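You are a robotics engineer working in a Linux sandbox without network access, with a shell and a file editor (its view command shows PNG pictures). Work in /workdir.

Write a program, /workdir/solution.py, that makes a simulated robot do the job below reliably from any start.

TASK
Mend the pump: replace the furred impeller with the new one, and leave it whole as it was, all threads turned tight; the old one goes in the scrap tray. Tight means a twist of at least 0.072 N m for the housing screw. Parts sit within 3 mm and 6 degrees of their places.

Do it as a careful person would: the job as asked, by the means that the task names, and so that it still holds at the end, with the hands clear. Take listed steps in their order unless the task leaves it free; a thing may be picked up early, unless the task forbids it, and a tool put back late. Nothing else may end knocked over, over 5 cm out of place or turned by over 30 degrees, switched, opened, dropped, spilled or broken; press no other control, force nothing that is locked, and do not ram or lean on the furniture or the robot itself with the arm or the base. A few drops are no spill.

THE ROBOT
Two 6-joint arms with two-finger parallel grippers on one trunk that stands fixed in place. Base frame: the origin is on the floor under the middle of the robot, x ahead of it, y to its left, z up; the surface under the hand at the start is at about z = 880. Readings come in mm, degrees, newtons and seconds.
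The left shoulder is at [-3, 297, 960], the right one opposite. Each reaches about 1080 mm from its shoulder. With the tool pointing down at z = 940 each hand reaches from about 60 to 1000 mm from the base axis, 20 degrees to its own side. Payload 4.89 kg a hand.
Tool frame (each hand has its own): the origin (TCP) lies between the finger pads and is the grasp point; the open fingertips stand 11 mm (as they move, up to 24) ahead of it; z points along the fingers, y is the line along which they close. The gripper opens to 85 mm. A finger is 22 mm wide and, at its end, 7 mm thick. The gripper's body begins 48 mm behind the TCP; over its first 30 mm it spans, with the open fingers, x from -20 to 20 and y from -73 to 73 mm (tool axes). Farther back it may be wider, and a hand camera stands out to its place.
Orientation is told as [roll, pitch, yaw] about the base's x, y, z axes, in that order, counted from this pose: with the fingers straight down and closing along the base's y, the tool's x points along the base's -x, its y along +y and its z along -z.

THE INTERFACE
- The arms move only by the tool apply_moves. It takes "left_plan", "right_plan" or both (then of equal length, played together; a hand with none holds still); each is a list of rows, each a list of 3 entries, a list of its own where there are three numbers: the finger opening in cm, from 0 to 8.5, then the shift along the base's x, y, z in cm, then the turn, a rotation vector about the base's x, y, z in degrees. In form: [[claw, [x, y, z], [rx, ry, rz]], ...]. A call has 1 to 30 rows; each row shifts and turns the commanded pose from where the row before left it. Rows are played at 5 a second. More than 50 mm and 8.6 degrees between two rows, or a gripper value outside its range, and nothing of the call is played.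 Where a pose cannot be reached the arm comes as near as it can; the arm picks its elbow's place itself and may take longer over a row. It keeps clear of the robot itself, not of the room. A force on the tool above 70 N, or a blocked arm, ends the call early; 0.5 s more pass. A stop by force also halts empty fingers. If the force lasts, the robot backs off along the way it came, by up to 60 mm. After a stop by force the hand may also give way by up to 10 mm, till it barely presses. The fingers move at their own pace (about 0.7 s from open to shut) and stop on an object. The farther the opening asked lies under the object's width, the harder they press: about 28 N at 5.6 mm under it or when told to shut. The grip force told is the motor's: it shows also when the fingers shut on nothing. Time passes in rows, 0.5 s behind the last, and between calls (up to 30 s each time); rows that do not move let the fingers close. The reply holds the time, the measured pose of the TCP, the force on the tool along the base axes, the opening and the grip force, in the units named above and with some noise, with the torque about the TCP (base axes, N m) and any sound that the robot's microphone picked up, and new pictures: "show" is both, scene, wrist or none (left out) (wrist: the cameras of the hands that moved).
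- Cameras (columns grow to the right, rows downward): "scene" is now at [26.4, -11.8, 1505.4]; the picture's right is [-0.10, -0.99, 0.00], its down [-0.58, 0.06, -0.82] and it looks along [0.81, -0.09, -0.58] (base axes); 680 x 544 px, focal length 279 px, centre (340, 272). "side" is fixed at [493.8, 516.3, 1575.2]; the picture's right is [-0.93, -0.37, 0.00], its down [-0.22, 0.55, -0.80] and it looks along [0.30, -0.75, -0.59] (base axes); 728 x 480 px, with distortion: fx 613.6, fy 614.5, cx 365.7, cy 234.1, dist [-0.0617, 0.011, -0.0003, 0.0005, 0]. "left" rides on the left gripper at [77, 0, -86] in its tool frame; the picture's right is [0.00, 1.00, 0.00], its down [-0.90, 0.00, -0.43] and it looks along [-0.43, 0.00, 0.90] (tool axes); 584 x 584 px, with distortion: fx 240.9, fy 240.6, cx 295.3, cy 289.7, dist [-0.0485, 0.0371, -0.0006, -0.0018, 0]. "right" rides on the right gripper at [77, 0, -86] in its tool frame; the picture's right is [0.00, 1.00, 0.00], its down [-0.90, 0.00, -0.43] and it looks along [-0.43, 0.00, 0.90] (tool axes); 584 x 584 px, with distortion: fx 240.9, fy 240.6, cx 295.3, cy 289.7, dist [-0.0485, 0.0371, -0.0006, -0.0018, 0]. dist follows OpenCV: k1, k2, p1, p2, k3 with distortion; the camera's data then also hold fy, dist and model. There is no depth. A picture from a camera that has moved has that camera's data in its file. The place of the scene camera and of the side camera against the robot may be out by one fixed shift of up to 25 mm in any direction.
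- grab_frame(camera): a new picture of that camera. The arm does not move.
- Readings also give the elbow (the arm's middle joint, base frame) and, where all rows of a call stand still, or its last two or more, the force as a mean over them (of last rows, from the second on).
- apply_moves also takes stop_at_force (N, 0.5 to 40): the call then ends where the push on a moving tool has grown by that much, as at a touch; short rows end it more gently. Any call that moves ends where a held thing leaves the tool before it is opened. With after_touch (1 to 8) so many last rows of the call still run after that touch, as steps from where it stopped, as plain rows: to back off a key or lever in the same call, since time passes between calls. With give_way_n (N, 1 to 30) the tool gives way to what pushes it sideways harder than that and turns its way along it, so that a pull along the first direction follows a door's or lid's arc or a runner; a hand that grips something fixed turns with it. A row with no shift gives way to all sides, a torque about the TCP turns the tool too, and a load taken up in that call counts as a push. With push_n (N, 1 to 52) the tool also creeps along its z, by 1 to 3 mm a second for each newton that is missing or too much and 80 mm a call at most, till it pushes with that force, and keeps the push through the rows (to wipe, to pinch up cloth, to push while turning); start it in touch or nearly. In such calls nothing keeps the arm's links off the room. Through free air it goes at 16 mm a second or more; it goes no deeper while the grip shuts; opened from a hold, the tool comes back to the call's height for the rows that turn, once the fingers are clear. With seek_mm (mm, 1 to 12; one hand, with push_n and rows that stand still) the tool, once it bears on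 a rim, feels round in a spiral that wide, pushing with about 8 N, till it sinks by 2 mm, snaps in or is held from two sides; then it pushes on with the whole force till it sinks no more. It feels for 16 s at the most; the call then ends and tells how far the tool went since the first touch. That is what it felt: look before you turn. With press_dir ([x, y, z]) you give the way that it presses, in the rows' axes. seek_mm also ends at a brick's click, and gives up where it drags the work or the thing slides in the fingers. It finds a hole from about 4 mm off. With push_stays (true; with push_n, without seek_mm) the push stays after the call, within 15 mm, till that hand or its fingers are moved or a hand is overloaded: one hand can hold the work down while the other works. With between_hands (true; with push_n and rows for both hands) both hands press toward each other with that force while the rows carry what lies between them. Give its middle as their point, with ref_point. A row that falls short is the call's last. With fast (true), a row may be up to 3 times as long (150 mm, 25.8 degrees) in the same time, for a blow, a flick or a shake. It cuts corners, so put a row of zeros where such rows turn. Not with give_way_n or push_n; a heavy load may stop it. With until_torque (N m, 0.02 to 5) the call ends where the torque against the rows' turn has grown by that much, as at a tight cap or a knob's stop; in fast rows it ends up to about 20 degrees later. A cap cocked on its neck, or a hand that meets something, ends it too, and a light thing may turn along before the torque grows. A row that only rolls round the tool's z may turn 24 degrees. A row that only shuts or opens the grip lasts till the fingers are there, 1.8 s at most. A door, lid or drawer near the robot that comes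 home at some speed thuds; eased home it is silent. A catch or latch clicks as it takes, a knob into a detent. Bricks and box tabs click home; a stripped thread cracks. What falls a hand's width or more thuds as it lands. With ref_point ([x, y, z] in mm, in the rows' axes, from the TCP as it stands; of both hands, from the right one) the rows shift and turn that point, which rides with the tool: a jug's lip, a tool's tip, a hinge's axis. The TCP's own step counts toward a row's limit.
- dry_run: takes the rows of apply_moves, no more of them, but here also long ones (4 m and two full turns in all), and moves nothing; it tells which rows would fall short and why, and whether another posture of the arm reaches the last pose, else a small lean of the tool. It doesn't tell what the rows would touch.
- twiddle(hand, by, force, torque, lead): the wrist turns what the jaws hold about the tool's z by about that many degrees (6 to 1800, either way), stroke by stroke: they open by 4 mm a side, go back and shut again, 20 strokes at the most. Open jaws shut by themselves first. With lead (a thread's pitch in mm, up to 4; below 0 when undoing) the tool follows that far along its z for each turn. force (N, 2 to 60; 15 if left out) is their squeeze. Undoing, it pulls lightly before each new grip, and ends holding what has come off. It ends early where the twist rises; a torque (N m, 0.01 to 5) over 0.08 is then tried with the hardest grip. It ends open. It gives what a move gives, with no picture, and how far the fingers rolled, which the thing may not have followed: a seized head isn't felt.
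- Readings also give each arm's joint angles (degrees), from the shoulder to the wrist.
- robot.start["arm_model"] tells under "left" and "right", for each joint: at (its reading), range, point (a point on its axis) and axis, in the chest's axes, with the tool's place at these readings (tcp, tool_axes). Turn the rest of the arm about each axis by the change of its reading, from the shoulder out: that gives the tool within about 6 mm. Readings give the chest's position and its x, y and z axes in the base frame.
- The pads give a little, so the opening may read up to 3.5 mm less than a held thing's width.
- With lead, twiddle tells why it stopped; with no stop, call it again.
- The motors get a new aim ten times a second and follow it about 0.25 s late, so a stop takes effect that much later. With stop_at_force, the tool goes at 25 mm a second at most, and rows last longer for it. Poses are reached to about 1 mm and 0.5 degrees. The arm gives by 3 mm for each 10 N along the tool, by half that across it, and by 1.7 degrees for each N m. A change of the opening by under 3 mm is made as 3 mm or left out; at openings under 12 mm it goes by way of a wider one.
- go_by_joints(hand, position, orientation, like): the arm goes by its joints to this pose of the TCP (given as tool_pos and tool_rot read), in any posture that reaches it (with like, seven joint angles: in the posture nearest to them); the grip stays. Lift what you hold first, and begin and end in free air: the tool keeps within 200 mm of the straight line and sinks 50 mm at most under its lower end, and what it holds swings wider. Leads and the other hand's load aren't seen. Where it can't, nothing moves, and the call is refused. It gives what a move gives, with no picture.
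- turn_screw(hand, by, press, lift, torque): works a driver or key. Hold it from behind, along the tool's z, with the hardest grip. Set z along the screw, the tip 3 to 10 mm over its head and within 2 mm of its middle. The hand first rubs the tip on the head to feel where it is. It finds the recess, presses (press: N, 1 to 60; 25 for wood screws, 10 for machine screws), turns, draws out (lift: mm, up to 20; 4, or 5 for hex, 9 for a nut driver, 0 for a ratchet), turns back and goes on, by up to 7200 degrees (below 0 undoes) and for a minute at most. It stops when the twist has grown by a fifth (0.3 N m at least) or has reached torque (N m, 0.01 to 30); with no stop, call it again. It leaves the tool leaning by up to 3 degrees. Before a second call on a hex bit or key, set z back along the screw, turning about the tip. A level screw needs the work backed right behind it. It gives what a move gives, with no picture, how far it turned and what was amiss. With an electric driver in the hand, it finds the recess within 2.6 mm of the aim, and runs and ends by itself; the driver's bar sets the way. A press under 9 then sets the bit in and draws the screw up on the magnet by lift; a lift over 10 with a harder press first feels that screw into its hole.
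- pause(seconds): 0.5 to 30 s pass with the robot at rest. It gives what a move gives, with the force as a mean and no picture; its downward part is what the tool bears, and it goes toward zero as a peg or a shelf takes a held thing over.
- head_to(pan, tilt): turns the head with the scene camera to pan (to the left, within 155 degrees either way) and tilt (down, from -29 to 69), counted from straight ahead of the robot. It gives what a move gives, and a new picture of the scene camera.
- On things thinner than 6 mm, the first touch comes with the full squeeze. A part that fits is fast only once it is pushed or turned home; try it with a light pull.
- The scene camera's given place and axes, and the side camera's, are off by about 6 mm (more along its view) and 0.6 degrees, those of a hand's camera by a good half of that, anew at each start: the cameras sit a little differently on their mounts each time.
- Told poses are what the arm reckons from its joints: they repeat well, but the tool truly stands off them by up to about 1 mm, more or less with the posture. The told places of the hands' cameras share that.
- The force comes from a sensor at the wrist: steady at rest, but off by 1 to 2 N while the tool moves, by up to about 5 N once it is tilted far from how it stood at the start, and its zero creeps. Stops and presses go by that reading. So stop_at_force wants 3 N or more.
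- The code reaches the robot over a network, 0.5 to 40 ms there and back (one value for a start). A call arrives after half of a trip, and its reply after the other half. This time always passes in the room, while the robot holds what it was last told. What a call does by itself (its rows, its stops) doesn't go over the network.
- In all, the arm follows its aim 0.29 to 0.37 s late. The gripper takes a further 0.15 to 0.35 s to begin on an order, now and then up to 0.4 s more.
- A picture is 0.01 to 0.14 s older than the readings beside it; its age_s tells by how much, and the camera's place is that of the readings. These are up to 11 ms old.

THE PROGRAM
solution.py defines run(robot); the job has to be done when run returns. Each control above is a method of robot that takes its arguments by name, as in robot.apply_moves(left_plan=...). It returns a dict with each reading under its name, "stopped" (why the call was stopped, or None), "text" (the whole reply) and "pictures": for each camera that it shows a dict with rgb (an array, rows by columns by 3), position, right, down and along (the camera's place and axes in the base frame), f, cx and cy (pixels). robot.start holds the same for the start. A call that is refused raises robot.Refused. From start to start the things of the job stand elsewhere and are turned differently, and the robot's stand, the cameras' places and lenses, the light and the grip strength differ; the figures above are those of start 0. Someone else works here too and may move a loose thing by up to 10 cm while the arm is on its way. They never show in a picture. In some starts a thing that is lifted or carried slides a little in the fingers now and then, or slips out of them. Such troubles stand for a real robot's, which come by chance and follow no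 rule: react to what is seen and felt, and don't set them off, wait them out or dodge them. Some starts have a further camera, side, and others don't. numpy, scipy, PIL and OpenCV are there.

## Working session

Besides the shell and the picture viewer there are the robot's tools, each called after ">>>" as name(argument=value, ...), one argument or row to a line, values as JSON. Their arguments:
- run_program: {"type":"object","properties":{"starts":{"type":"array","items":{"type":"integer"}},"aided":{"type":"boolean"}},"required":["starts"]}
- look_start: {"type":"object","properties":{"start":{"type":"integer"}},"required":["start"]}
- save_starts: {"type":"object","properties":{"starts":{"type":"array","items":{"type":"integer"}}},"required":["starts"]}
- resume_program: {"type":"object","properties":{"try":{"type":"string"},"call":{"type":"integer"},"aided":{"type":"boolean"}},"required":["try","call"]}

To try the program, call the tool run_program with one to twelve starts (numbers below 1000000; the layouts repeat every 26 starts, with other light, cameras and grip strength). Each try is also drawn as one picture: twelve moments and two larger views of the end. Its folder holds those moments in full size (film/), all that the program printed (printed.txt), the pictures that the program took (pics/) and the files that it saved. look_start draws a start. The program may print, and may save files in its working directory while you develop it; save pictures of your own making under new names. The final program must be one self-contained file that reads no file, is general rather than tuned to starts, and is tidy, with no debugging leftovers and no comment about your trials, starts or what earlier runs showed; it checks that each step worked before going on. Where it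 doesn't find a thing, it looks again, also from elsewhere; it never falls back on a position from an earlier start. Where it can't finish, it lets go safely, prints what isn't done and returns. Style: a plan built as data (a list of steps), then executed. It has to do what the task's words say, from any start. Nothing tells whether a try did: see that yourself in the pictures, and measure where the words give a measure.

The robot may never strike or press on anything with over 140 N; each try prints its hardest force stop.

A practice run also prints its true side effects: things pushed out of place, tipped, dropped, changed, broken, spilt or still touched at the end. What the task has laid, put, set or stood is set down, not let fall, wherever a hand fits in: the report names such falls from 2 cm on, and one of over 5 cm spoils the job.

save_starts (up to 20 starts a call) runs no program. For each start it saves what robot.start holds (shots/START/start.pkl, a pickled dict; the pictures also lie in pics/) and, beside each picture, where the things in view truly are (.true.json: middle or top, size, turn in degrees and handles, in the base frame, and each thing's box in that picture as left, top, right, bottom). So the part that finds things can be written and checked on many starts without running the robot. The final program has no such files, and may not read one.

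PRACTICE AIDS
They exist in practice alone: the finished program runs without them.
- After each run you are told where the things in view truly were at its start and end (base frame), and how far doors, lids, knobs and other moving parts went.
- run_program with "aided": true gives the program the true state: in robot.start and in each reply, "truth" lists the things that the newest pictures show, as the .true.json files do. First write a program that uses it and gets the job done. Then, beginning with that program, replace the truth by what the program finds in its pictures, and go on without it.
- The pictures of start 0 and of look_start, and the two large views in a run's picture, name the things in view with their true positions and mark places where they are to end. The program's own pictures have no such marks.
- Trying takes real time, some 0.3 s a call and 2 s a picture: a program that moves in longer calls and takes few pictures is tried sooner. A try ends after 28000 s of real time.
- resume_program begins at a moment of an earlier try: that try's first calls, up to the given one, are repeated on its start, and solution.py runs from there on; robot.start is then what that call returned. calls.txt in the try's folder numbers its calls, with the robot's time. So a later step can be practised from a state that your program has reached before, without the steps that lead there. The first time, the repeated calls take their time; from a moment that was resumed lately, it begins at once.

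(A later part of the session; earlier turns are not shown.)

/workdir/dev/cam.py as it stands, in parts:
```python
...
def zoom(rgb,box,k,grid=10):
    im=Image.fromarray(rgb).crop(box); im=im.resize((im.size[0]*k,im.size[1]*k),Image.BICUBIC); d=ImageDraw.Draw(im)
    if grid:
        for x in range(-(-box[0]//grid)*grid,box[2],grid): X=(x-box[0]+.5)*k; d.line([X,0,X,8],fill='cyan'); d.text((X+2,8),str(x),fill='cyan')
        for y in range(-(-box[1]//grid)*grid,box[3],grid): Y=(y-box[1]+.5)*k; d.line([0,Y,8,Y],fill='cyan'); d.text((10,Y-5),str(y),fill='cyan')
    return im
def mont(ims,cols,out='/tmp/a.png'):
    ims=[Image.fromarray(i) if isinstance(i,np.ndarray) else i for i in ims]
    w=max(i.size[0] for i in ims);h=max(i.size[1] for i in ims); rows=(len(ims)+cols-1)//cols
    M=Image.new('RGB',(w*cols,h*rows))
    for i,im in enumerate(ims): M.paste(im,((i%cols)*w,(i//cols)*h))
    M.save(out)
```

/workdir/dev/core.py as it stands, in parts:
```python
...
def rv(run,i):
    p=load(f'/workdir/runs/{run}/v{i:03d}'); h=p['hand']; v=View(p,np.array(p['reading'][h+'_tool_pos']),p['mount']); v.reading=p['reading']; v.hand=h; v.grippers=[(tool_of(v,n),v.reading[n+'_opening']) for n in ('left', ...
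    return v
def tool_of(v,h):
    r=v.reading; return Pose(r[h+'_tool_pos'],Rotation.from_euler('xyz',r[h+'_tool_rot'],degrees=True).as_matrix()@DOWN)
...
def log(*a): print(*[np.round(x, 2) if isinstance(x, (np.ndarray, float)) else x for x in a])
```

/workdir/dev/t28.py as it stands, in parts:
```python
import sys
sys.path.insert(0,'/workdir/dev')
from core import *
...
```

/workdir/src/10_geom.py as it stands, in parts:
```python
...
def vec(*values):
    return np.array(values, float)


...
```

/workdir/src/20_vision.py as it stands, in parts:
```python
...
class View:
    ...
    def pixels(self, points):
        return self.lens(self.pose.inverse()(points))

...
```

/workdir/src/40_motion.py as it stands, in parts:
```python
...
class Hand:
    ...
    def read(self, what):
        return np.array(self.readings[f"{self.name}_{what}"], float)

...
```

View /tmp/o.png

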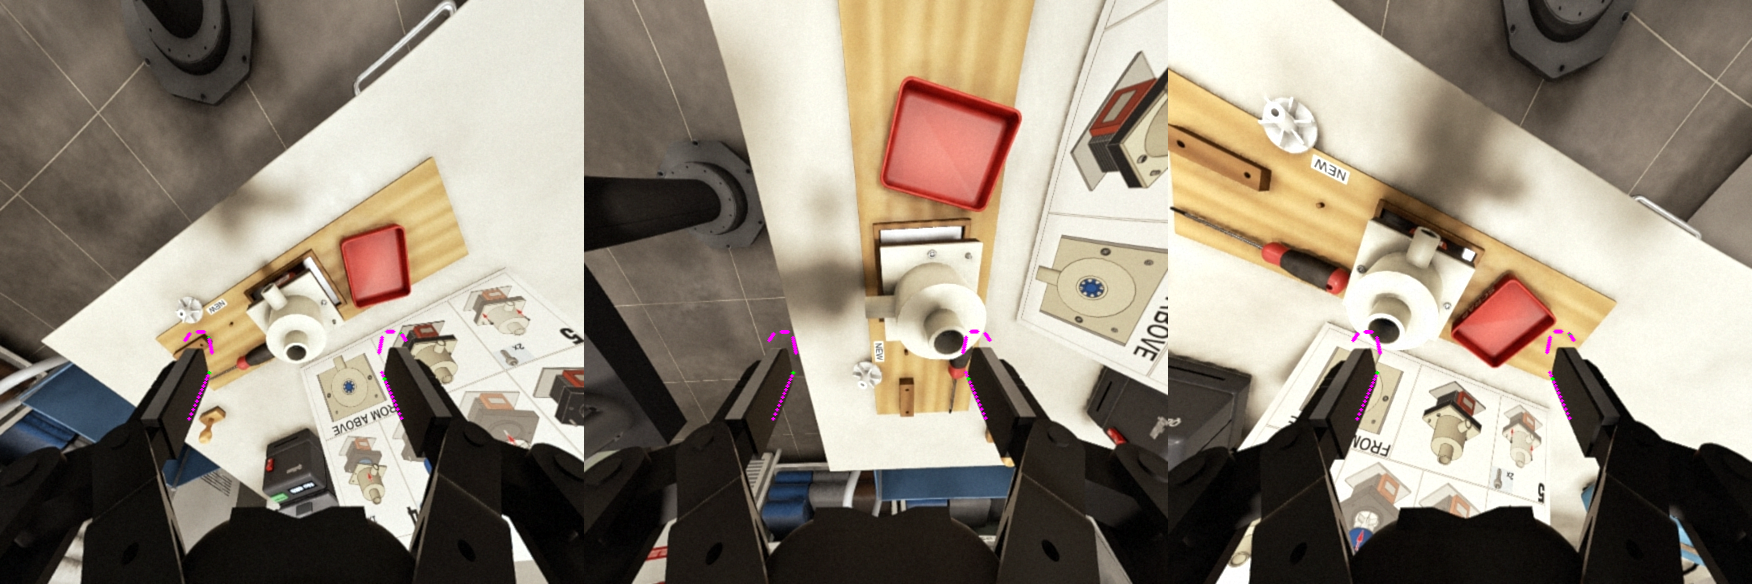

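```bash
cd /workdir && for s in 200 201 202 203 204 205 206 207 208; do echo "# $s"; grep "ease" runs/040_start$s/log.txt | awk 'NR>6' | cut -c12-100; grep -A1 "^SEAT housing" runs/040_start$s/log.txt | head -1; done
```

```text
# 200
0 [ 0.25 -0.07  9.  ] [-1.   0.   1.4] [ 0.02 -0.09  0.  ]
0 [ 0.25 -0.17  8.6 ] [-1.   0.   1.5] [ 0.02 -0.08  0.  ]
0 [ 0.15 -0.27  8.1 ] [-1.3 -0.4  1.4] [ 0.07 -0.13  0.01]
0 [ 0.25 -0.07  6.7 ] [-0.8 -0.2  1.5] [ 0.04 -0.04  0.02]
0 [ 0.25 -0.07  6.7 ] [-1.1 -0.5  1.3] [ 0.09 -0.09  0.02]
0 [-0.65 -0.17  5.  ] [-0.8  0.1  0.7] [-0.04 -0.09  0.01]
0 [-0.05  0.53  4.7 ] [-1.6 -0.1  1.3] [ 0.05 -0.15  0.02]
0 [-0.15  0.53  4.4 ] [-1.4  0.   1.2] [ 0.02 -0.15  0.01]
0 [-0.05 -0.37  3.  ] [-1.2 -0.6  0.8] [ 0.1  -0.16  0.01]
SEAT housing [-0.06 -0.61 -0.02] -0.07 0.25 0.85
# 201
0 [ 0.24 -0.33  8.5 ] [-0.5  1.8  0.6] [ 0.17 -0.09  0.09]
0 [ 0.34 -0.13  8.2 ] [-0.5  0.8  0.5] [ 0.09 -0.1   0.04]
0 [-0.56 -0.13  6.8 ] [-0.6  0.1 -0.3] [-0.02 -0.15  0.01]
0 [-0.46 -0.13  5.8 ] [-0.9 -0.4 -1.3] [ 0.04 -0.1   0.04]
0 [ 0.04 -0.13  5.8 ] [-2.6 -0.2  0.7] [0.02 0.06 0.1 ]
0 [-0.06 -0.13  5.6 ] [-1.1 -0.2  0.4] [ 0.06 -0.07  0.14]
0 [-0.06  0.17  4.  ] [-0.3 -0.1 -0.4] [-0.04 -0.03  0.1 ]
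0 [-0.06  0.17  4.  ] [-1.  -0.1  1.2] [-0.03 -0.1   0.1 ]
0 [-0.16 -0.13  3.1 ] [-0.6  0.2  1.1] [-0.04 -0.09  0.11]
SEAT housing [ 0.11 -0.13  0.02] -0.25 0.22 0.75
# 202
0 [-0.06  0.15  8.6 ] [-1.3  0.   0.1] [ 0.02 -0.01  0.04]
0 [-0.06  0.15  8.6 ] [-1.4 -0.1  0.2] [ 0.03 -0.02  0.03]
0 [-0.16  0.15  7.3 ] [-0.7  0.   0.3] [-0.01  0.    0.01]
0 [-0.06  0.15  7.3 ] [-0.5 -0.1  0.4] [-0.03  0.02  0.01]
0 [0.14 0.15 5.  ] [-0.5 -1.1 -2.2] [ 0.1  -0.03 -0.02]
0 [0.24 0.15 5.1 ] [-0.6 -0.9 -2.1] [ 0.13  0.01 -0.03]
0 [0.24 0.25 4.8 ] [ 0.2 -0.3  0.2] [0.03 0.02 0.  ]
0 [0.34 0.25 4.5 ] [-0.4 -0.1  0. ] [ 0.   -0.07 -0.01]
0 [ 0.44 -0.45  3.2 ] [0.1 0.6 0.7] [0.14 0.01 0.03]
SEAT housing [ 0.25 -0.52  0.21] 0.2 0.16 0.88
# 203
0 [ 0.08 -0.06  8.1 ] [-0.2 -0.7  0.3] [0.13 0.02 0.01]
0 [ 0.08 -0.06  8.1 ] [-0.1 -0.7  0.4] [0.13 0.04 0.01]
0 [ 0.38 -0.16  6.9 ] [0.  0.  0.4] [0.02 0.05 0.01]
0 [ 0.38 -0.16  6.9 ] [-0.2 -0.1  0.4] [0.03 0.01 0.01]
0 [0.38 0.64 5.8 ] [-0.1 -0.8  0.5] [-0.05  0.   -0.04]
0 [-0.42  0.64  4.7 ] [ 0.1 -0.3 -1.7] [ 0.    0.06 -0.02]
0 [-0.32  0.74  4.5 ] [ 0.1  0.3 -0.2] [-0.03  0.    0.  ]
0 [-0.02 -0.26  3.5 ] [0.1 0.8 0. ] [-0.09  0.02  0.01]
0 [-0.22 -0.16  2.9 ] [0.  0.7 0.2] [-0.07  0.02  0.  ]
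SEAT housing [ 0.01 -0.25 -0.18] 0.39 0.17 0.85
# 204
0 [0.04 0.33 9.1 ] [ 0.1  0.  -0.2] [ 0.    0.02 -0.01]
0 [ 0.14 -0.37  8.2 ] [-0.3  0.3 -0.2] [ 0.08 -0.06  0.02]
0 [ 0.14 -0.37  7.6 ] [-0.2 -0.1  0. ] [ 0.04 -0.03  0.01]
0 [ 0.44 -0.27  6.2 ] [-0.1  0.1 -0.1] [ 0.03 -0.03  0.  ]
0 [-0.26  0.03  4.8 ] [ 0.1 -0.3 -2.3] [ 0.14 -0.07  0.02]
0 [-0.16  0.03  4.8 ] [ 0.3 -0.6 -2.3] [ 0.17 -0.04  0.02]
0 [-0.16  0.13  4.6 ] [ 0.3 -0.3  0.1] [ 0.05  0.02 -0.01]
0 [-0.16  0.23  3.7 ] [ 0.1 -0.4  0.1] [ 0.07 -0.01 -0.01]
0 [-0.26  0.33  3.3 ] [ 0.5 -0.1  0.4] [0.02 0.05 0.  ]
SEAT housing [-0.61 -0.05 -0.24] -0.34 0.2 0.87
# 205
0 [-0.5 -0.3  8.3] [ 0.3  0.  -0.3] [0.01 0.02 0.  ]
0 [-0.4 -0.2  7.9] [ 0.2  0.1 -0.1] [-0.01  0.04  0.  ]
0 [ 0.  -0.1  7.3] [ 0.   0.  -0.2] [0.   0.02 0.  ]
0 [ 0.4 -0.2  6.4] [-0.1  0.2  0. ] [-0.04  0.    0.  ]
0 [-0.6 -0.1  6.1] [ 0.1  0.1 -0.3] [-0.02 -0.01  0.  ]
0 [ 0.  -0.1  4.6] [0.  0.  0.1] [0.01 0.02 0.01]
0 [0.1 0.4 4.1] [-0.3 -0.1  0.3] [-0.03 -0.02  0.01]
0 [0.1 0.2 4. ] [-0.1 -0.2  0.2] [0.01 0.03 0.  ]
0 [0.2 0.4 2.5] [ 0.2  0.  -0.1] [-0.01  0.06  0.  ]
SEAT housing [-0.2   0.28 -0.34] 0.36 0.08 0.89
# 206
0 [-0.14 -0.01  8.7 ] [-0.5  0.3 -0.2] [ 0.02 -0.01  0.01]
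0 [-0.14 -0.11  8.1 ] [-0.7  0.2  0.3] [ 0.   -0.04 -0.02]
0 [-0.04 -0.01  7.3 ] [-0.4  0.   0. ] [0.03 0.01 0.  ]
0 [-0.24 -0.01  6.5 ] [-0.5 -0.3  0.2] [ 0.06 -0.03  0.  ]
0 [ 0.26 -0.01  4.3 ] [-1.2 -0.7 -1.7] [ 0.14  0.06 -0.12]
0 [ 0.26 -0.01  4.4 ] [-1.3 -0.9 -2.6] [ 0.14  0.03 -0.09]
0 [ 0.16 -0.01  4.2 ] [-0.7 -0.4  0.4] [ 0.07 -0.06  0.  ]
0 [0.36 0.09 3.9 ] [-0.4 -0.4  0.4] [ 0.06 -0.03  0.  ]
0 [0.16 0.09 3.2 ] [-0.8 -0.7  0.2] [ 0.1  -0.06  0.  ]
SEAT housing [-0.16 -0.25  0.02] 0.75 0.17 0.87
# 207
1 [-1.09  0.54 10.2 ] [1.2 0.4 0.3] [-0.05  0.    0.04]
1 [-0.09  0.24  9.5 ] [0.2 0.4 0. ] [-0.03  0.06  0.01]
1 [-0.09  0.24  9.  ] [0.2 0.  0.3] [0.01 0.05 0.  ]
1 [-0.29  0.24  8.1 ] [0.4 0.3 0.1] [-0.04  0.08  0.  ]
1 [-0.29  0.14  7.5 ] [0.3 0.1 0.1] [-0.01  0.05  0.  ]
1 [-0.39  0.14  7.  ] [0.6 0.4 0.1] [-0.05  0.08 -0.01]
1 [-0.19  0.34  5.7 ] [ 0.4  0.7 -1.3] [-0.06  0.02  0.  ]
1 [-0.19  0.24  5.4 ] [0.3 0.  0.3] [ 0.    0.05 -0.01]
1 [-0.39  0.44  4.8 ] [ 1.5 -0.1  0.4] [ 0.04 -0.08 -0.04]
1 [-0.49  0.34  4.1 ] [ 0.8 -0.2  0.9] [ 0.04  0.05 -0.01]
1 [-0.39  0.34  3.5 ] [ 0.5 -0.1  0.7] [0.02 0.05 0.  ]
1 [-0.29  0.44  2.8 ] [ 0.4 -0.1  0.9] [0.01 0.03 0.  ]
SEAT housing [-0.74  0.09 -0.03] -0.08 0.05 0.87
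# 208
0 [-0.08 -0.46  8.2 ] [ 0.7 -1.1  0.4] [-0.12 -0.01 -0.08]
0 [ 0.02 -0.06  8.1 ] [ 0.3 -2.1  0.5] [-0.29 -0.01 -0.1 ]
0 [ 0.12 -0.16  7.  ] [ 0.2 -1.1  0.2] [-0.11 -0.01 -0.06]
0 [0.22 0.24 6.8 ] [ 0.  -2.6  0.6] [-0.21 -0.01 -0.1 ]
0 [-0.48  0.04  4.7 ] [ 1.5 -0.1 -1.8] [-0.12 -0.08 -0.09]
0 [-0.18  0.04  4.7 ] [ 0.8  0.  -1.9] [-0.1   0.03 -0.06]
0 [-0.18 -0.16  4.5 ] [ 0.3 -0.7  0.1] [-0.04  0.03 -0.04]
0 [-0.18  0.14  3.9 ] [ 0.2 -1.1  0.2] [-0.14  0.03 -0.05]
0 [-0.28  0.14  2.6 ] [ 0.3 -0.2  0.1] [-0.11  0.09 -0.03]
SEAT housing [-0.26  0.77 -0.08] 0.21 0.24 0.8
```

```bash
cd /workdir && sed -n '/STEP fit the housing/,/STEP tighten the first/p' runs/040_start209/log.txt | grep -v ease | cut -c1-200; python3 - <<'EOF'
import sys; sys.path.insert(0,'/workdir/dev')
from core import *
import re
L=open('/workdir/runs/040_start209/log.txt').read()
seg=L[L.index('STEP fit the housing'):L.index('STEP tighten the first')]
ids=[int(x) for x in re.findall(r'pic (\d+)',seg)]
ims=[]
for i in ids[-3:]:
    v=rv('040_start209',i)
    P=vec(795,30,965) if i!=ids[-3] else tool_of(v,'left').p-Z*75
    c=v.pixels(P).astype(int)
    ims.append(zoom(v.rgb,(c[0]-110,c[1]-100,c[0]+110,c[1]+100),3,0))
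mont(ims,3,'/tmp/o.png')
EOF
```

```text
STEP fit the housing t 543.4
  pic 60 left
      fit housing [658.71  84.65 878.67] -1.0 0.0 share 0.84 colour 1.0
grip for housing 5 0 8.0
  pic 61 left
      fit housing [658.88  84.71 878.85] -0.9 0.1 share 0.81 colour 1.0
      fit housing [658.67  84.76 879.28] -1.0 0.0 share 0.78 colour 1.0
grip t 559.2 left [656.6, 85.2, 964.0] [-0.2, -5.0, -29.1] F [0.3, 0.8, 0.2] T [-0.04, -0.04, 0.04] op 31.5 43.1 J 85.9 -11.4 
  pic 62 left
      in hand housing jump 0.51 [-0.07  0.    0.1 ] [0.28 0.   0.07] -0.16 pad 0.07 0.7
      reckoned [ 795.61   29.85 1020.78]
   STOP left 626.0 stopped in row 3 (left hand): the force on the tool changed by as much as was asked; the commanded pose now lies on the row's line, as far along as th
put t 626.0 left [793.7, 30.6, 1041.5] [0.2, -5.2, -28.2] F [1.0, 0.7, -1.2] T [-0.05, -0.01, 0.19] op 31.5 42.8 J 41.1 -9.6 stopped in row 3 (left hand): the force on the tool changed by as much as w
      left [-0.15 -0.09  1.51]
  pic 63 left
  pic 64 left
      fit housing [795.68  30.26 956.4 ] -1.4 1.5 share 0.83 colour 1.0
SEAT housing [-0.35  0.41  1.12] -1.17 1.47 0.83
STEP tighten the first screw t 635.6
```

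View /tmp/o.png

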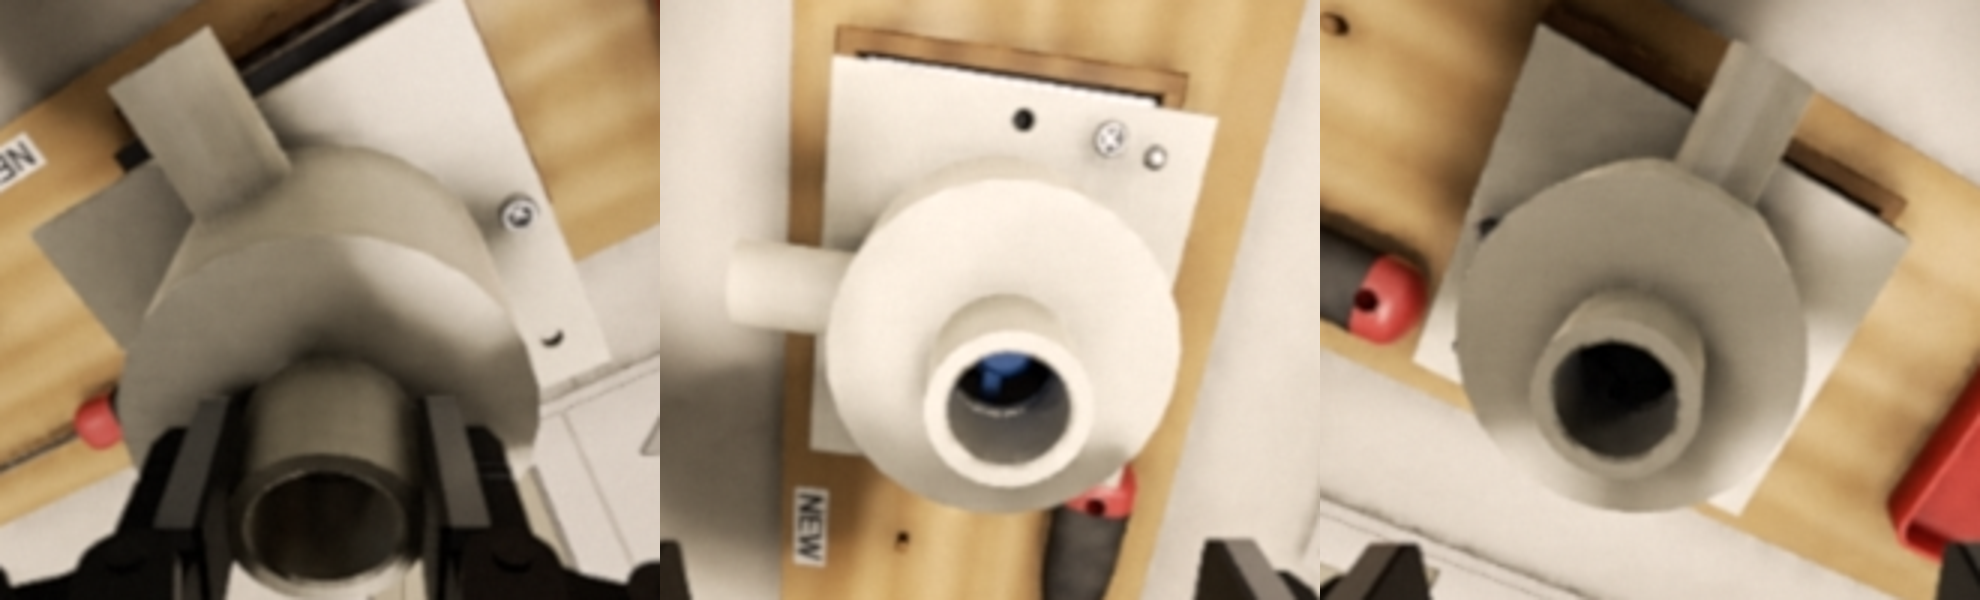

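```bash
cd /workdir && wc -l src/*.py dev/*.py && cat src/10_geom.py src/20_vision.py
```

```text
   101 src/10_geom.py
   263 src/20_vision.py
   242 src/30_shapes.py
   285 src/40_motion.py
   193 src/50_bench.py
   381 src/60_screws.py
   249 src/70_job.py
    37 src/80_run.py
    40 dev/ba0.py
    22 dev/brief.py
    39 dev/cam.py
    31 dev/core.py
    56 dev/dbg.py
    25 dev/e_seat.py
    11 dev/ed.py
    20 dev/exp1.py
    44 dev/kin.py
    61 dev/lib0.py
   149 dev/mock.py
    19 dev/mont.py
     9 dev/seatpics.py
    10 dev/strokes.py
    17 dev/t1.py
    22 dev/t10.py
    29 dev/t11.py
    17 dev/t12.py
    39 dev/t13.py
    15 dev/t14.py
    15 dev/t15.py
    11 dev/t16.py
    23 dev/t17.py
    16 dev/t18.py
    38 dev/t19.py
     5 dev/t2.py
    25 dev/t20.py
    32 dev/t21.py
    13 dev/t22.py
    12 dev/t23.py
    13 dev/t24.py
    12 dev/t25.py
    17 dev/t26.py
    16 dev/t27.py
     8 dev/t28.py
    30 dev/t29.py
    12 dev/t3.py
    10 dev/t30.py
    15 dev/t31.py
    16 dev/t32.py
    20 dev/t4.py
    19 dev/t40.py
     7 dev/t41.py
    11 dev/t5.py
    25 dev/t6.py
    11 dev/t7.py
    28 dev/t8.py
     8 dev/t9.py
    30 dev/tune.py
    18 dev/v.py
  2942 total
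import math
from collections import Counter
from contextlib import contextmanager
from itertools import product

import cv2
import numpy as np
from scipy.spatial.transform import Rotation

# ---------------------------------------------------------------------------
# Geometry (mm and degrees throughout)
# ---------------------------------------------------------------------------

X, Y, Z = np.eye(3)
FLAT = X + Y  # keeps the level part of a vector
DOWN = np.diag([-1.0, 1.0, -1.0])  # the tool's axes at orientation [0, 0, 0]


class Trouble(Exception):
    """A step did not work out."""


def vec(*values):
    return np.array(values, float)


def unit(v):
    return v / np.linalg.norm(v, axis=-1, keepdims=True)


def norm(v):
    return float(np.linalg.norm(v))


def turn(rotvec):
    return cv2.Rodrigues(np.radians(np.asarray(rotvec, float)))[0]


def rotvec(matrix):
    return Rotation.from_matrix(matrix).as_rotvec(degrees=True)


def swing(a, b):
    """The shortest turn that takes direction a to direction b."""
    axis = np.cross(unit(a), unit(b))
    if norm(axis) < 1e-9:
        return np.eye(3)
    return turn(unit(axis) * angle_between(a, b))


def angle_between(a, b):
    return math.degrees(math.atan2(norm(np.cross(a, b)), a @ b))


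def heading(v):
    return math.degrees(math.atan2(v[1], v[0]))


def wrap(angle, period=360.0):
    return (angle + period / 2) % period - period / 2


class Pose:
    """A rigid transform: pose @ pose composes, pose(points) maps points."""

    def __init__(self, p=(0, 0, 0), R=None):
        self.p = np.array(p, float)
        self.R = np.eye(3) if R is None else R

    def __matmul__(self, other):
        return Pose(self(other.p), self.R @ other.R)

    def __call__(self, points):
        return np.asarray(points, float) @ self.R.T + self.p

    def inverse(self):
        return Pose(-self.R.T @ self.p, self.R.T)

    def shifted(self, by):
        return Pose(self.p + by, self.R)

    def turned(self, matrix, about):
        return Pose(about + matrix @ (self.p - about), matrix @ self.R)

    def nudged(self, six):
        """Shifted and turned in its own axes."""
        return self @ Pose(six[:3], turn(six[3:]))

    @property
    def yaw(self):
        return heading(self.R[:, 0])

    @property
    def tilt(self):
        return angle_between(self.R[:, 2], Z)


def upright(p, yaw=0.0):
    return Pose(p, turn(Z * yaw))


# ---------------------------------------------------------------------------
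# Pictures, and fitting the edges of known shapes to them
# ---------------------------------------------------------------------------


CAMERA = Pose((77.0, 0.0, -85.5), np.array([[0, -0.9026, -0.4305], [1, 0, 0], [0, -0.4305, 0.9026]]))


class View:
    """One picture with its lens and the pose of its camera."""

    def __init__(self, picture, tcp=None, mount=np.zeros(6), grippers=()):
        self.rgb = picture["rgb"]
        self.grippers = grippers  # the pose and the opening of each
        self.smooth = cv2.GaussianBlur(self.rgb.astype(np.float32), (0, 0), 0.6)
        axes = np.array([picture["right"], picture["down"], picture["along"]], float).T
        self.told = Pose(picture["position"], Rotation.from_matrix(axes).as_matrix())
        if tcp is not None:  # a hand's camera: tie it to the reading that the hand moves by
            self.told.p = tcp - self.told.R @ (CAMERA.R.T @ -CAMERA.p)
        self.pose = self.told.nudged(mount)
        self.focal = vec(picture["f"], picture.get("fy", picture["f"]))
        self.centre = vec(picture["cx"], picture["cy"]) - PIXEL_OFFSET
        self.dist = np.array(picture.get("dist", np.zeros(5)), float)

    def lens(self, q):
        """Pixels of points in the camera's frame; far outside for those out of sight."""
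        xy = np.clip(q[..., :2] / np.maximum(q[..., 2:], 1.0), -1.6, 1.6)
        x, y = xy[..., 0], xy[..., 1]
        k1, k2, p1, p2, k3 = self.dist
        r = x * x + y * y
        bent = np.stack([x * k + 2 * p1 * x * y + p2 * (r + 2 * x * x),
                         y * k + p1 * (r + 2 * y * y) + 2 * p2 * x * y], -1)
        return np.where(q[..., 2:] > 1.0, bent * self.focal + self.centre, -1000.0)

    def pixels(self, points):
        return self.lens(self.pose.inverse()(points))

    def ray(self, pixel):
        matrix = np.array([[self.focal[0], 0, self.centre[0]], [0, self.focal[1], self.centre[1]], [0, 0, 1]])
        x, y = cv2.undistortPointsIter(np.array(pixel, float).reshape(1, 1, 2), matrix, self.dist,
                                       None, None, (3, 30, 1e-9)).ravel()
        return unit(self.pose.R @ vec(x, y, 1))

    def inside(self, pixels, margin=2.0):
        limit = vec(*self.rgb.shape[1::-1]) - 1 - margin
        return np.all((pixels > margin) & (pixels < limit), axis=-1)

    def colours(self, pixels):
        """Colours at a two-dimensional array of pixels."""
        if not pixels.size:
            return np.zeros(pixels.shape[:2] + (3,))
        return cv2.remap(self.smooth, pixels.astype(np.float32), None, cv2.INTER_CUBIC,
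                         borderMode=cv2.BORDER_REPLICATE)

    def colours_of(self, points):
        return np.maximum(self.colours(self.pixels(points[None]))[0], 1)

    def flat(self, xs, ys, z):  #D
        pixels = self.pixels(np.stack(np.broadcast_arrays(xs[:, None], ys[None, :], z), -1))  #D
        return self.colours(pixels), self.inside(pixels)  #D

    def past_grippers(self, shape, pose):
        """The shape of a thing at that pose, without the edges that a gripper hides."""
        def visible(eye):
            samples = whole = shape(eye)
            for tool, opening in self.grippers:
                in_tool = tool.inverse() @ pose
                samples = unhidden(samples, eye, lambda points: in_gripper(in_tool(points), opening))
            return samples if len(samples) > len(whole) / 4 else whole
        return visible


# An edge sample is a row of 12: point, tangent, outward direction, and the mix
# of colours in which the inner side is the brighter one (zeros: unknown).
ANY = vec(0, 0, 0)
LIGHT = vec(0.2, 0.3, 0.5)
WARM = vec(0.5, 0.2, -1.2)
RED = vec(0.8, -0.9, 0.0)
BLUE = vec(-0.8, 0.0, 1.0)


def edge(points, tangents, outward, mix):
    return np.hstack(np.broadcast_arrays(points, tangents, outward, mix))


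def line(a, b, outward, mix=ANY, gap=3.0):
    a, b = np.array(a, float), np.array(b, float)
    count = max(2, int(norm(b - a) / gap))
    share = (np.arange(count)[:, None] + 0.5) / count
    return edge(a + share * (b - a), unit(b - a), np.array(outward, float), mix)


def circle(centre, radius, mix=ANY, count=48, axes=(X, Y)):
    angles = np.linspace(0, 2 * np.pi, count, endpoint=False)[:, None]
    out = np.cos(angles) * axes[0] + np.sin(angles) * axes[1]
    along = np.cos(angles) * axes[1] - np.sin(angles) * axes[0]
    return edge(np.array(centre, float) + radius * out, along, out, mix)


def arc(eye, z, radius, outward, mix):
    """The part of a ring round the z axis that faces the eye."""
    ring = circle(z * Z, radius, mix, 54)
    ring = ring[np.sum(unit((eye - ring[:, :3]) * FLAT) * ring[:, 6:9], axis=1) > 0.55]
    ring[:, 6:9] = outward
    return ring


def rectangle(half_x, half_y, z, mix=ANY, gap=3.0, corner=2.0):
    a, b = half_x - corner, half_y - corner
    return np.vstack([line((s * half_x, -b, z), (s * half_x, b, z), s * X, mix, gap) for s in (-1, 1)]
                     + [line((-a, s * half_y, z), (a, s * half_y, z), s * Y, mix, gap) for s in (-1, 1)])


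def spokes(count, inner, outer, half_width, z, mix):
    """Both long edges of spokes round the z axis, of which one lies along y."""
    rows = []
    for angle in np.arange(count) * 360 / count:
        across, along, _ = turn(Z * angle).T
        rows += [line(z * Z + inner * along + s * half_width * across, z * Z + outer * along + s * half_width * across,
                      s * across, mix) for s in (-1, 1)]
    return np.vstack(rows)


def flanks(eye, profile, mix=ANY, gap=3.0):
    """Both outlines of a body round the z axis; profile lists (z, radius)."""
    toward = unit(eye * FLAT)
    across = np.cross(Z, toward)
    rows = []
    for (z0, r0), (z1, r1) in zip(profile, profile[1:]):
        slope = (r1 - r0) / (z1 - z0)
        facing = (r0 + slope * (eye[2] - z0)) / norm(eye[:2])
        if abs(facing) < 0.95:
            for side in (-1, 1):
                out = facing * toward + side * math.sqrt(1 - facing ** 2) * across
                rows.append(line(out * r0 + z0 * Z, out * r1 + z1 * Z, out, mix, gap))
    return np.vstack(rows) if rows else np.zeros((0, 12))


def faces_eye(samples, eye):
    return np.sum((eye - samples[:, :3]) * samples[:, 6:9], axis=1) > 0


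def within(profile, points):
    """Which points lie inside a body round the z axis."""
    heights, radii = np.array(profile, float).T
    return np.hypot(points[..., 0], points[..., 1]) < np.interp(points[..., 2], heights, radii - 0.5, 0, 0)


def in_gripper(points, opening, margin=3.0):
    """Which points in a tool's frame lie in its gripper, or within the margin of it."""
    x, y, z = np.abs(points[..., 0]) - margin, np.abs(points[..., 1]), points[..., 2] - margin
    fingers = (y > opening / 2 - 1) & (y - margin < opening / 2 + 9 + 0.7 * np.maximum(-points[..., 2], 0)) & (z < 23)
    return np.where(z > -49, fingers & (x < np.where(z > -19, 11, 19)), (x < 37) & (y - margin < 57) & (z > -250))


def unhidden(samples, eye, solid):
    """The samples that the eye sees; solid(points) tells which points lie inside something."""
    way = eye - samples[:, :3]
    length = np.linalg.norm(way, axis=1, keepdims=True)
    steps = np.hstack([np.minimum(np.geomspace(2, 60, 24), length - 30), np.maximum(length - np.arange(30, 160, 4), 2)])
    return samples[~solid(samples[:, None, :3] + steps[..., None] * unit(way)[:, None]).any(axis=1)]


def in_picture(view, seen, samples):
    """Pixels and outward normals of edge samples; seen maps them to the camera's frame."""
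    pixels = view.lens(seen(samples[:, :3]))
    along = view.lens(seen(samples[:, :3] + 0.5 * samples[:, 3:6])) - pixels
    out = view.lens(seen(samples[:, :3] + 0.5 * samples[:, 6:9])) - pixels
    normals = along[:, ::-1] * vec(1, -1) / np.maximum(np.linalg.norm(along, axis=1, keepdims=True), 1e-9)
    return pixels, normals * np.sign(np.sum(normals * out, axis=1, keepdims=True))


def contrast(step, mix):
    """How well colour steps (inner minus outer; samples, places, 3) suit their edges."""
    return np.where(mix.any(axis=1)[:, None], np.einsum("nkc,nc->nk", step, mix),
                    np.sqrt(np.mean(step ** 2, axis=-1)))


def find_edges(view, seen, samples, reach, floor=5.0):
    """For each sample the best edge within reach pixels: (its pixel, normal, found or not)."""
    pixels, normals = in_picture(view, seen, samples)
    offsets = np.arange(-reach - 1, reach + 1.01, 0.5)
    strip = pixels[:, None] + offsets[None, :, None] * normals[:, None]
    sideways = (normals[:, ::-1] * vec(0.8, -0.8))[:, None]
    profile = (view.colours(strip - sideways) + view.colours(strip) + view.colours(strip + sideways)) / 3
    score = contrast(profile[:, :-2] - profile[:, 2:], samples[:, 9:])
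    before, here, after = score[:, :-2], score[:, 1:-1], score[:, 2:]
    offsets = offsets[2:-2]
    peaks = np.where((here >= before) & (here > after) & (here > floor),
                     np.sqrt(np.abs(here)) * np.exp(-0.5 * (offsets / reach) ** 2), 0)
    best = (np.arange(len(samples)), peaks.argmax(axis=1))
    bend = np.minimum(before[best] - 2 * here[best] + after[best], -1e-6)
    shift = offsets[best[1]] + np.clip(0.25 * (before[best] - after[best]) / bend, -0.5, 0.5)
    found = (peaks[best] > 0) & view.inside(pixels, reach + 2)
    return pixels + shift[:, None] * normals, normals, found


def fit(terms, spread, reaches=(5, 4, 3, 2, 1.5)):
    """Fit unknowns that start at zero and are expected within their spread.

    A term is (view, shape, seen): shape(eye) gives the edge samples of a thing in its own
    frame, and seen(unknowns) its pose in the camera's frame. Gives the unknowns and, for
    each term, the share of its samples that lie on an edge."""
    spread = np.array(spread, float)
    free = np.flatnonzero(spread > 0)
    x = np.zeros(len(spread))
    for reach in reaches:
        matches = []
        for view, shape, seen in terms:
            samples = shape(seen(x).inverse().p)
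            goal, normals, found = find_edges(view, seen(x), samples, reach)
            matches.append((view, seen, samples[found, :3], goal[found], normals[found], len(samples)))

        def misses(x):
            return [np.sum((view.lens(seen(x)(points)) - goal) * normals, axis=1)
                    for view, seen, points, goal, normals, _ in matches]

        for _ in range(4):
            miss = np.concatenate(misses(x))
            slopes = np.array([(np.concatenate(misses(x + 0.01 * step)) - miss) / 0.01
                               for step in np.eye(len(x))[free]])
            weights = 1 / (1 + (miss / (0.25 * reach)) ** 2) ** 2
            x[free] -= np.linalg.solve((slopes * weights) @ slopes.T + np.diag(spread[free] ** -2),
                                       (slopes * weights) @ miss + x[free] / spread[free] ** 2)
    return x, [np.sum(np.abs(miss) < 0.8) / max(1, match[-1]) for miss, match in zip(misses(x), matches)]


SEEN = 0.5  # the share of a thing's edges that must be found
LEVEL = vec(10, 10, 0, 0, 0, 10)  # spread of a thing that stands at a known height


def fit_pose(views, shape, guess, spread=LEVEL, reaches=(5, 4, 3, 2, 1.5)):
    """The pose of one thing near a guess, and the share of its edges found in the worst view."""
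    terms = [(view, view.past_grippers(shape, guess),
              lambda x, start=view.pose.inverse() @ guess: start.nudged(x)) for view in views]
    x, shares = fit(terms, spread, reaches)
    return guess.nudged(x), float(min(shares))


def scan(view, shape, guess, turns, span, gap):
    """The poses that suit the picture best: the guess, turned in each way and shifted on a level grid."""
    line_up = np.arange(-(span // gap), span // gap + 1) * gap
    shifts = np.stack(np.broadcast_arrays(line_up[:, None], line_up[None, :], 0.0), -1).reshape(-1, 3)
    poses = [Pose(guess.p, matrix @ guess.R) for matrix in turns]
    scores = []
    for pose in poses:
        samples = shape(pose.inverse()(view.pose.p))
        samples = samples[np.linspace(0, len(samples) - 1, min(len(samples), 90)).astype(int)]
        inner, outer = (view.pixels(pose(samples[:, None, :3] + s * 0.6 * gap * samples[:, None, 6:9]) + shifts)
                        for s in (-1, 1))
        step = (view.colours(inner) - view.colours(outer)) * view.inside(inner)[..., None]
        scores.append(np.tanh(contrast(step, samples[:, 9:]) / 15).sum(axis=0) / max(1, len(samples)))
    best, which = np.max(scores, axis=0), np.argmax(scores, axis=0)
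    square = best.reshape(len(line_up), -1)
    peaks = np.flatnonzero(square == cv2.dilate(square, np.ones((5, 5))))
    return [poses[which[i]].shifted(shifts[i]) for i in peaks[np.argsort(-best[peaks])]]


def yaws(step, limit):
    return [turn(Z * angle) for angle in np.arange(-limit, limit, step)]
```

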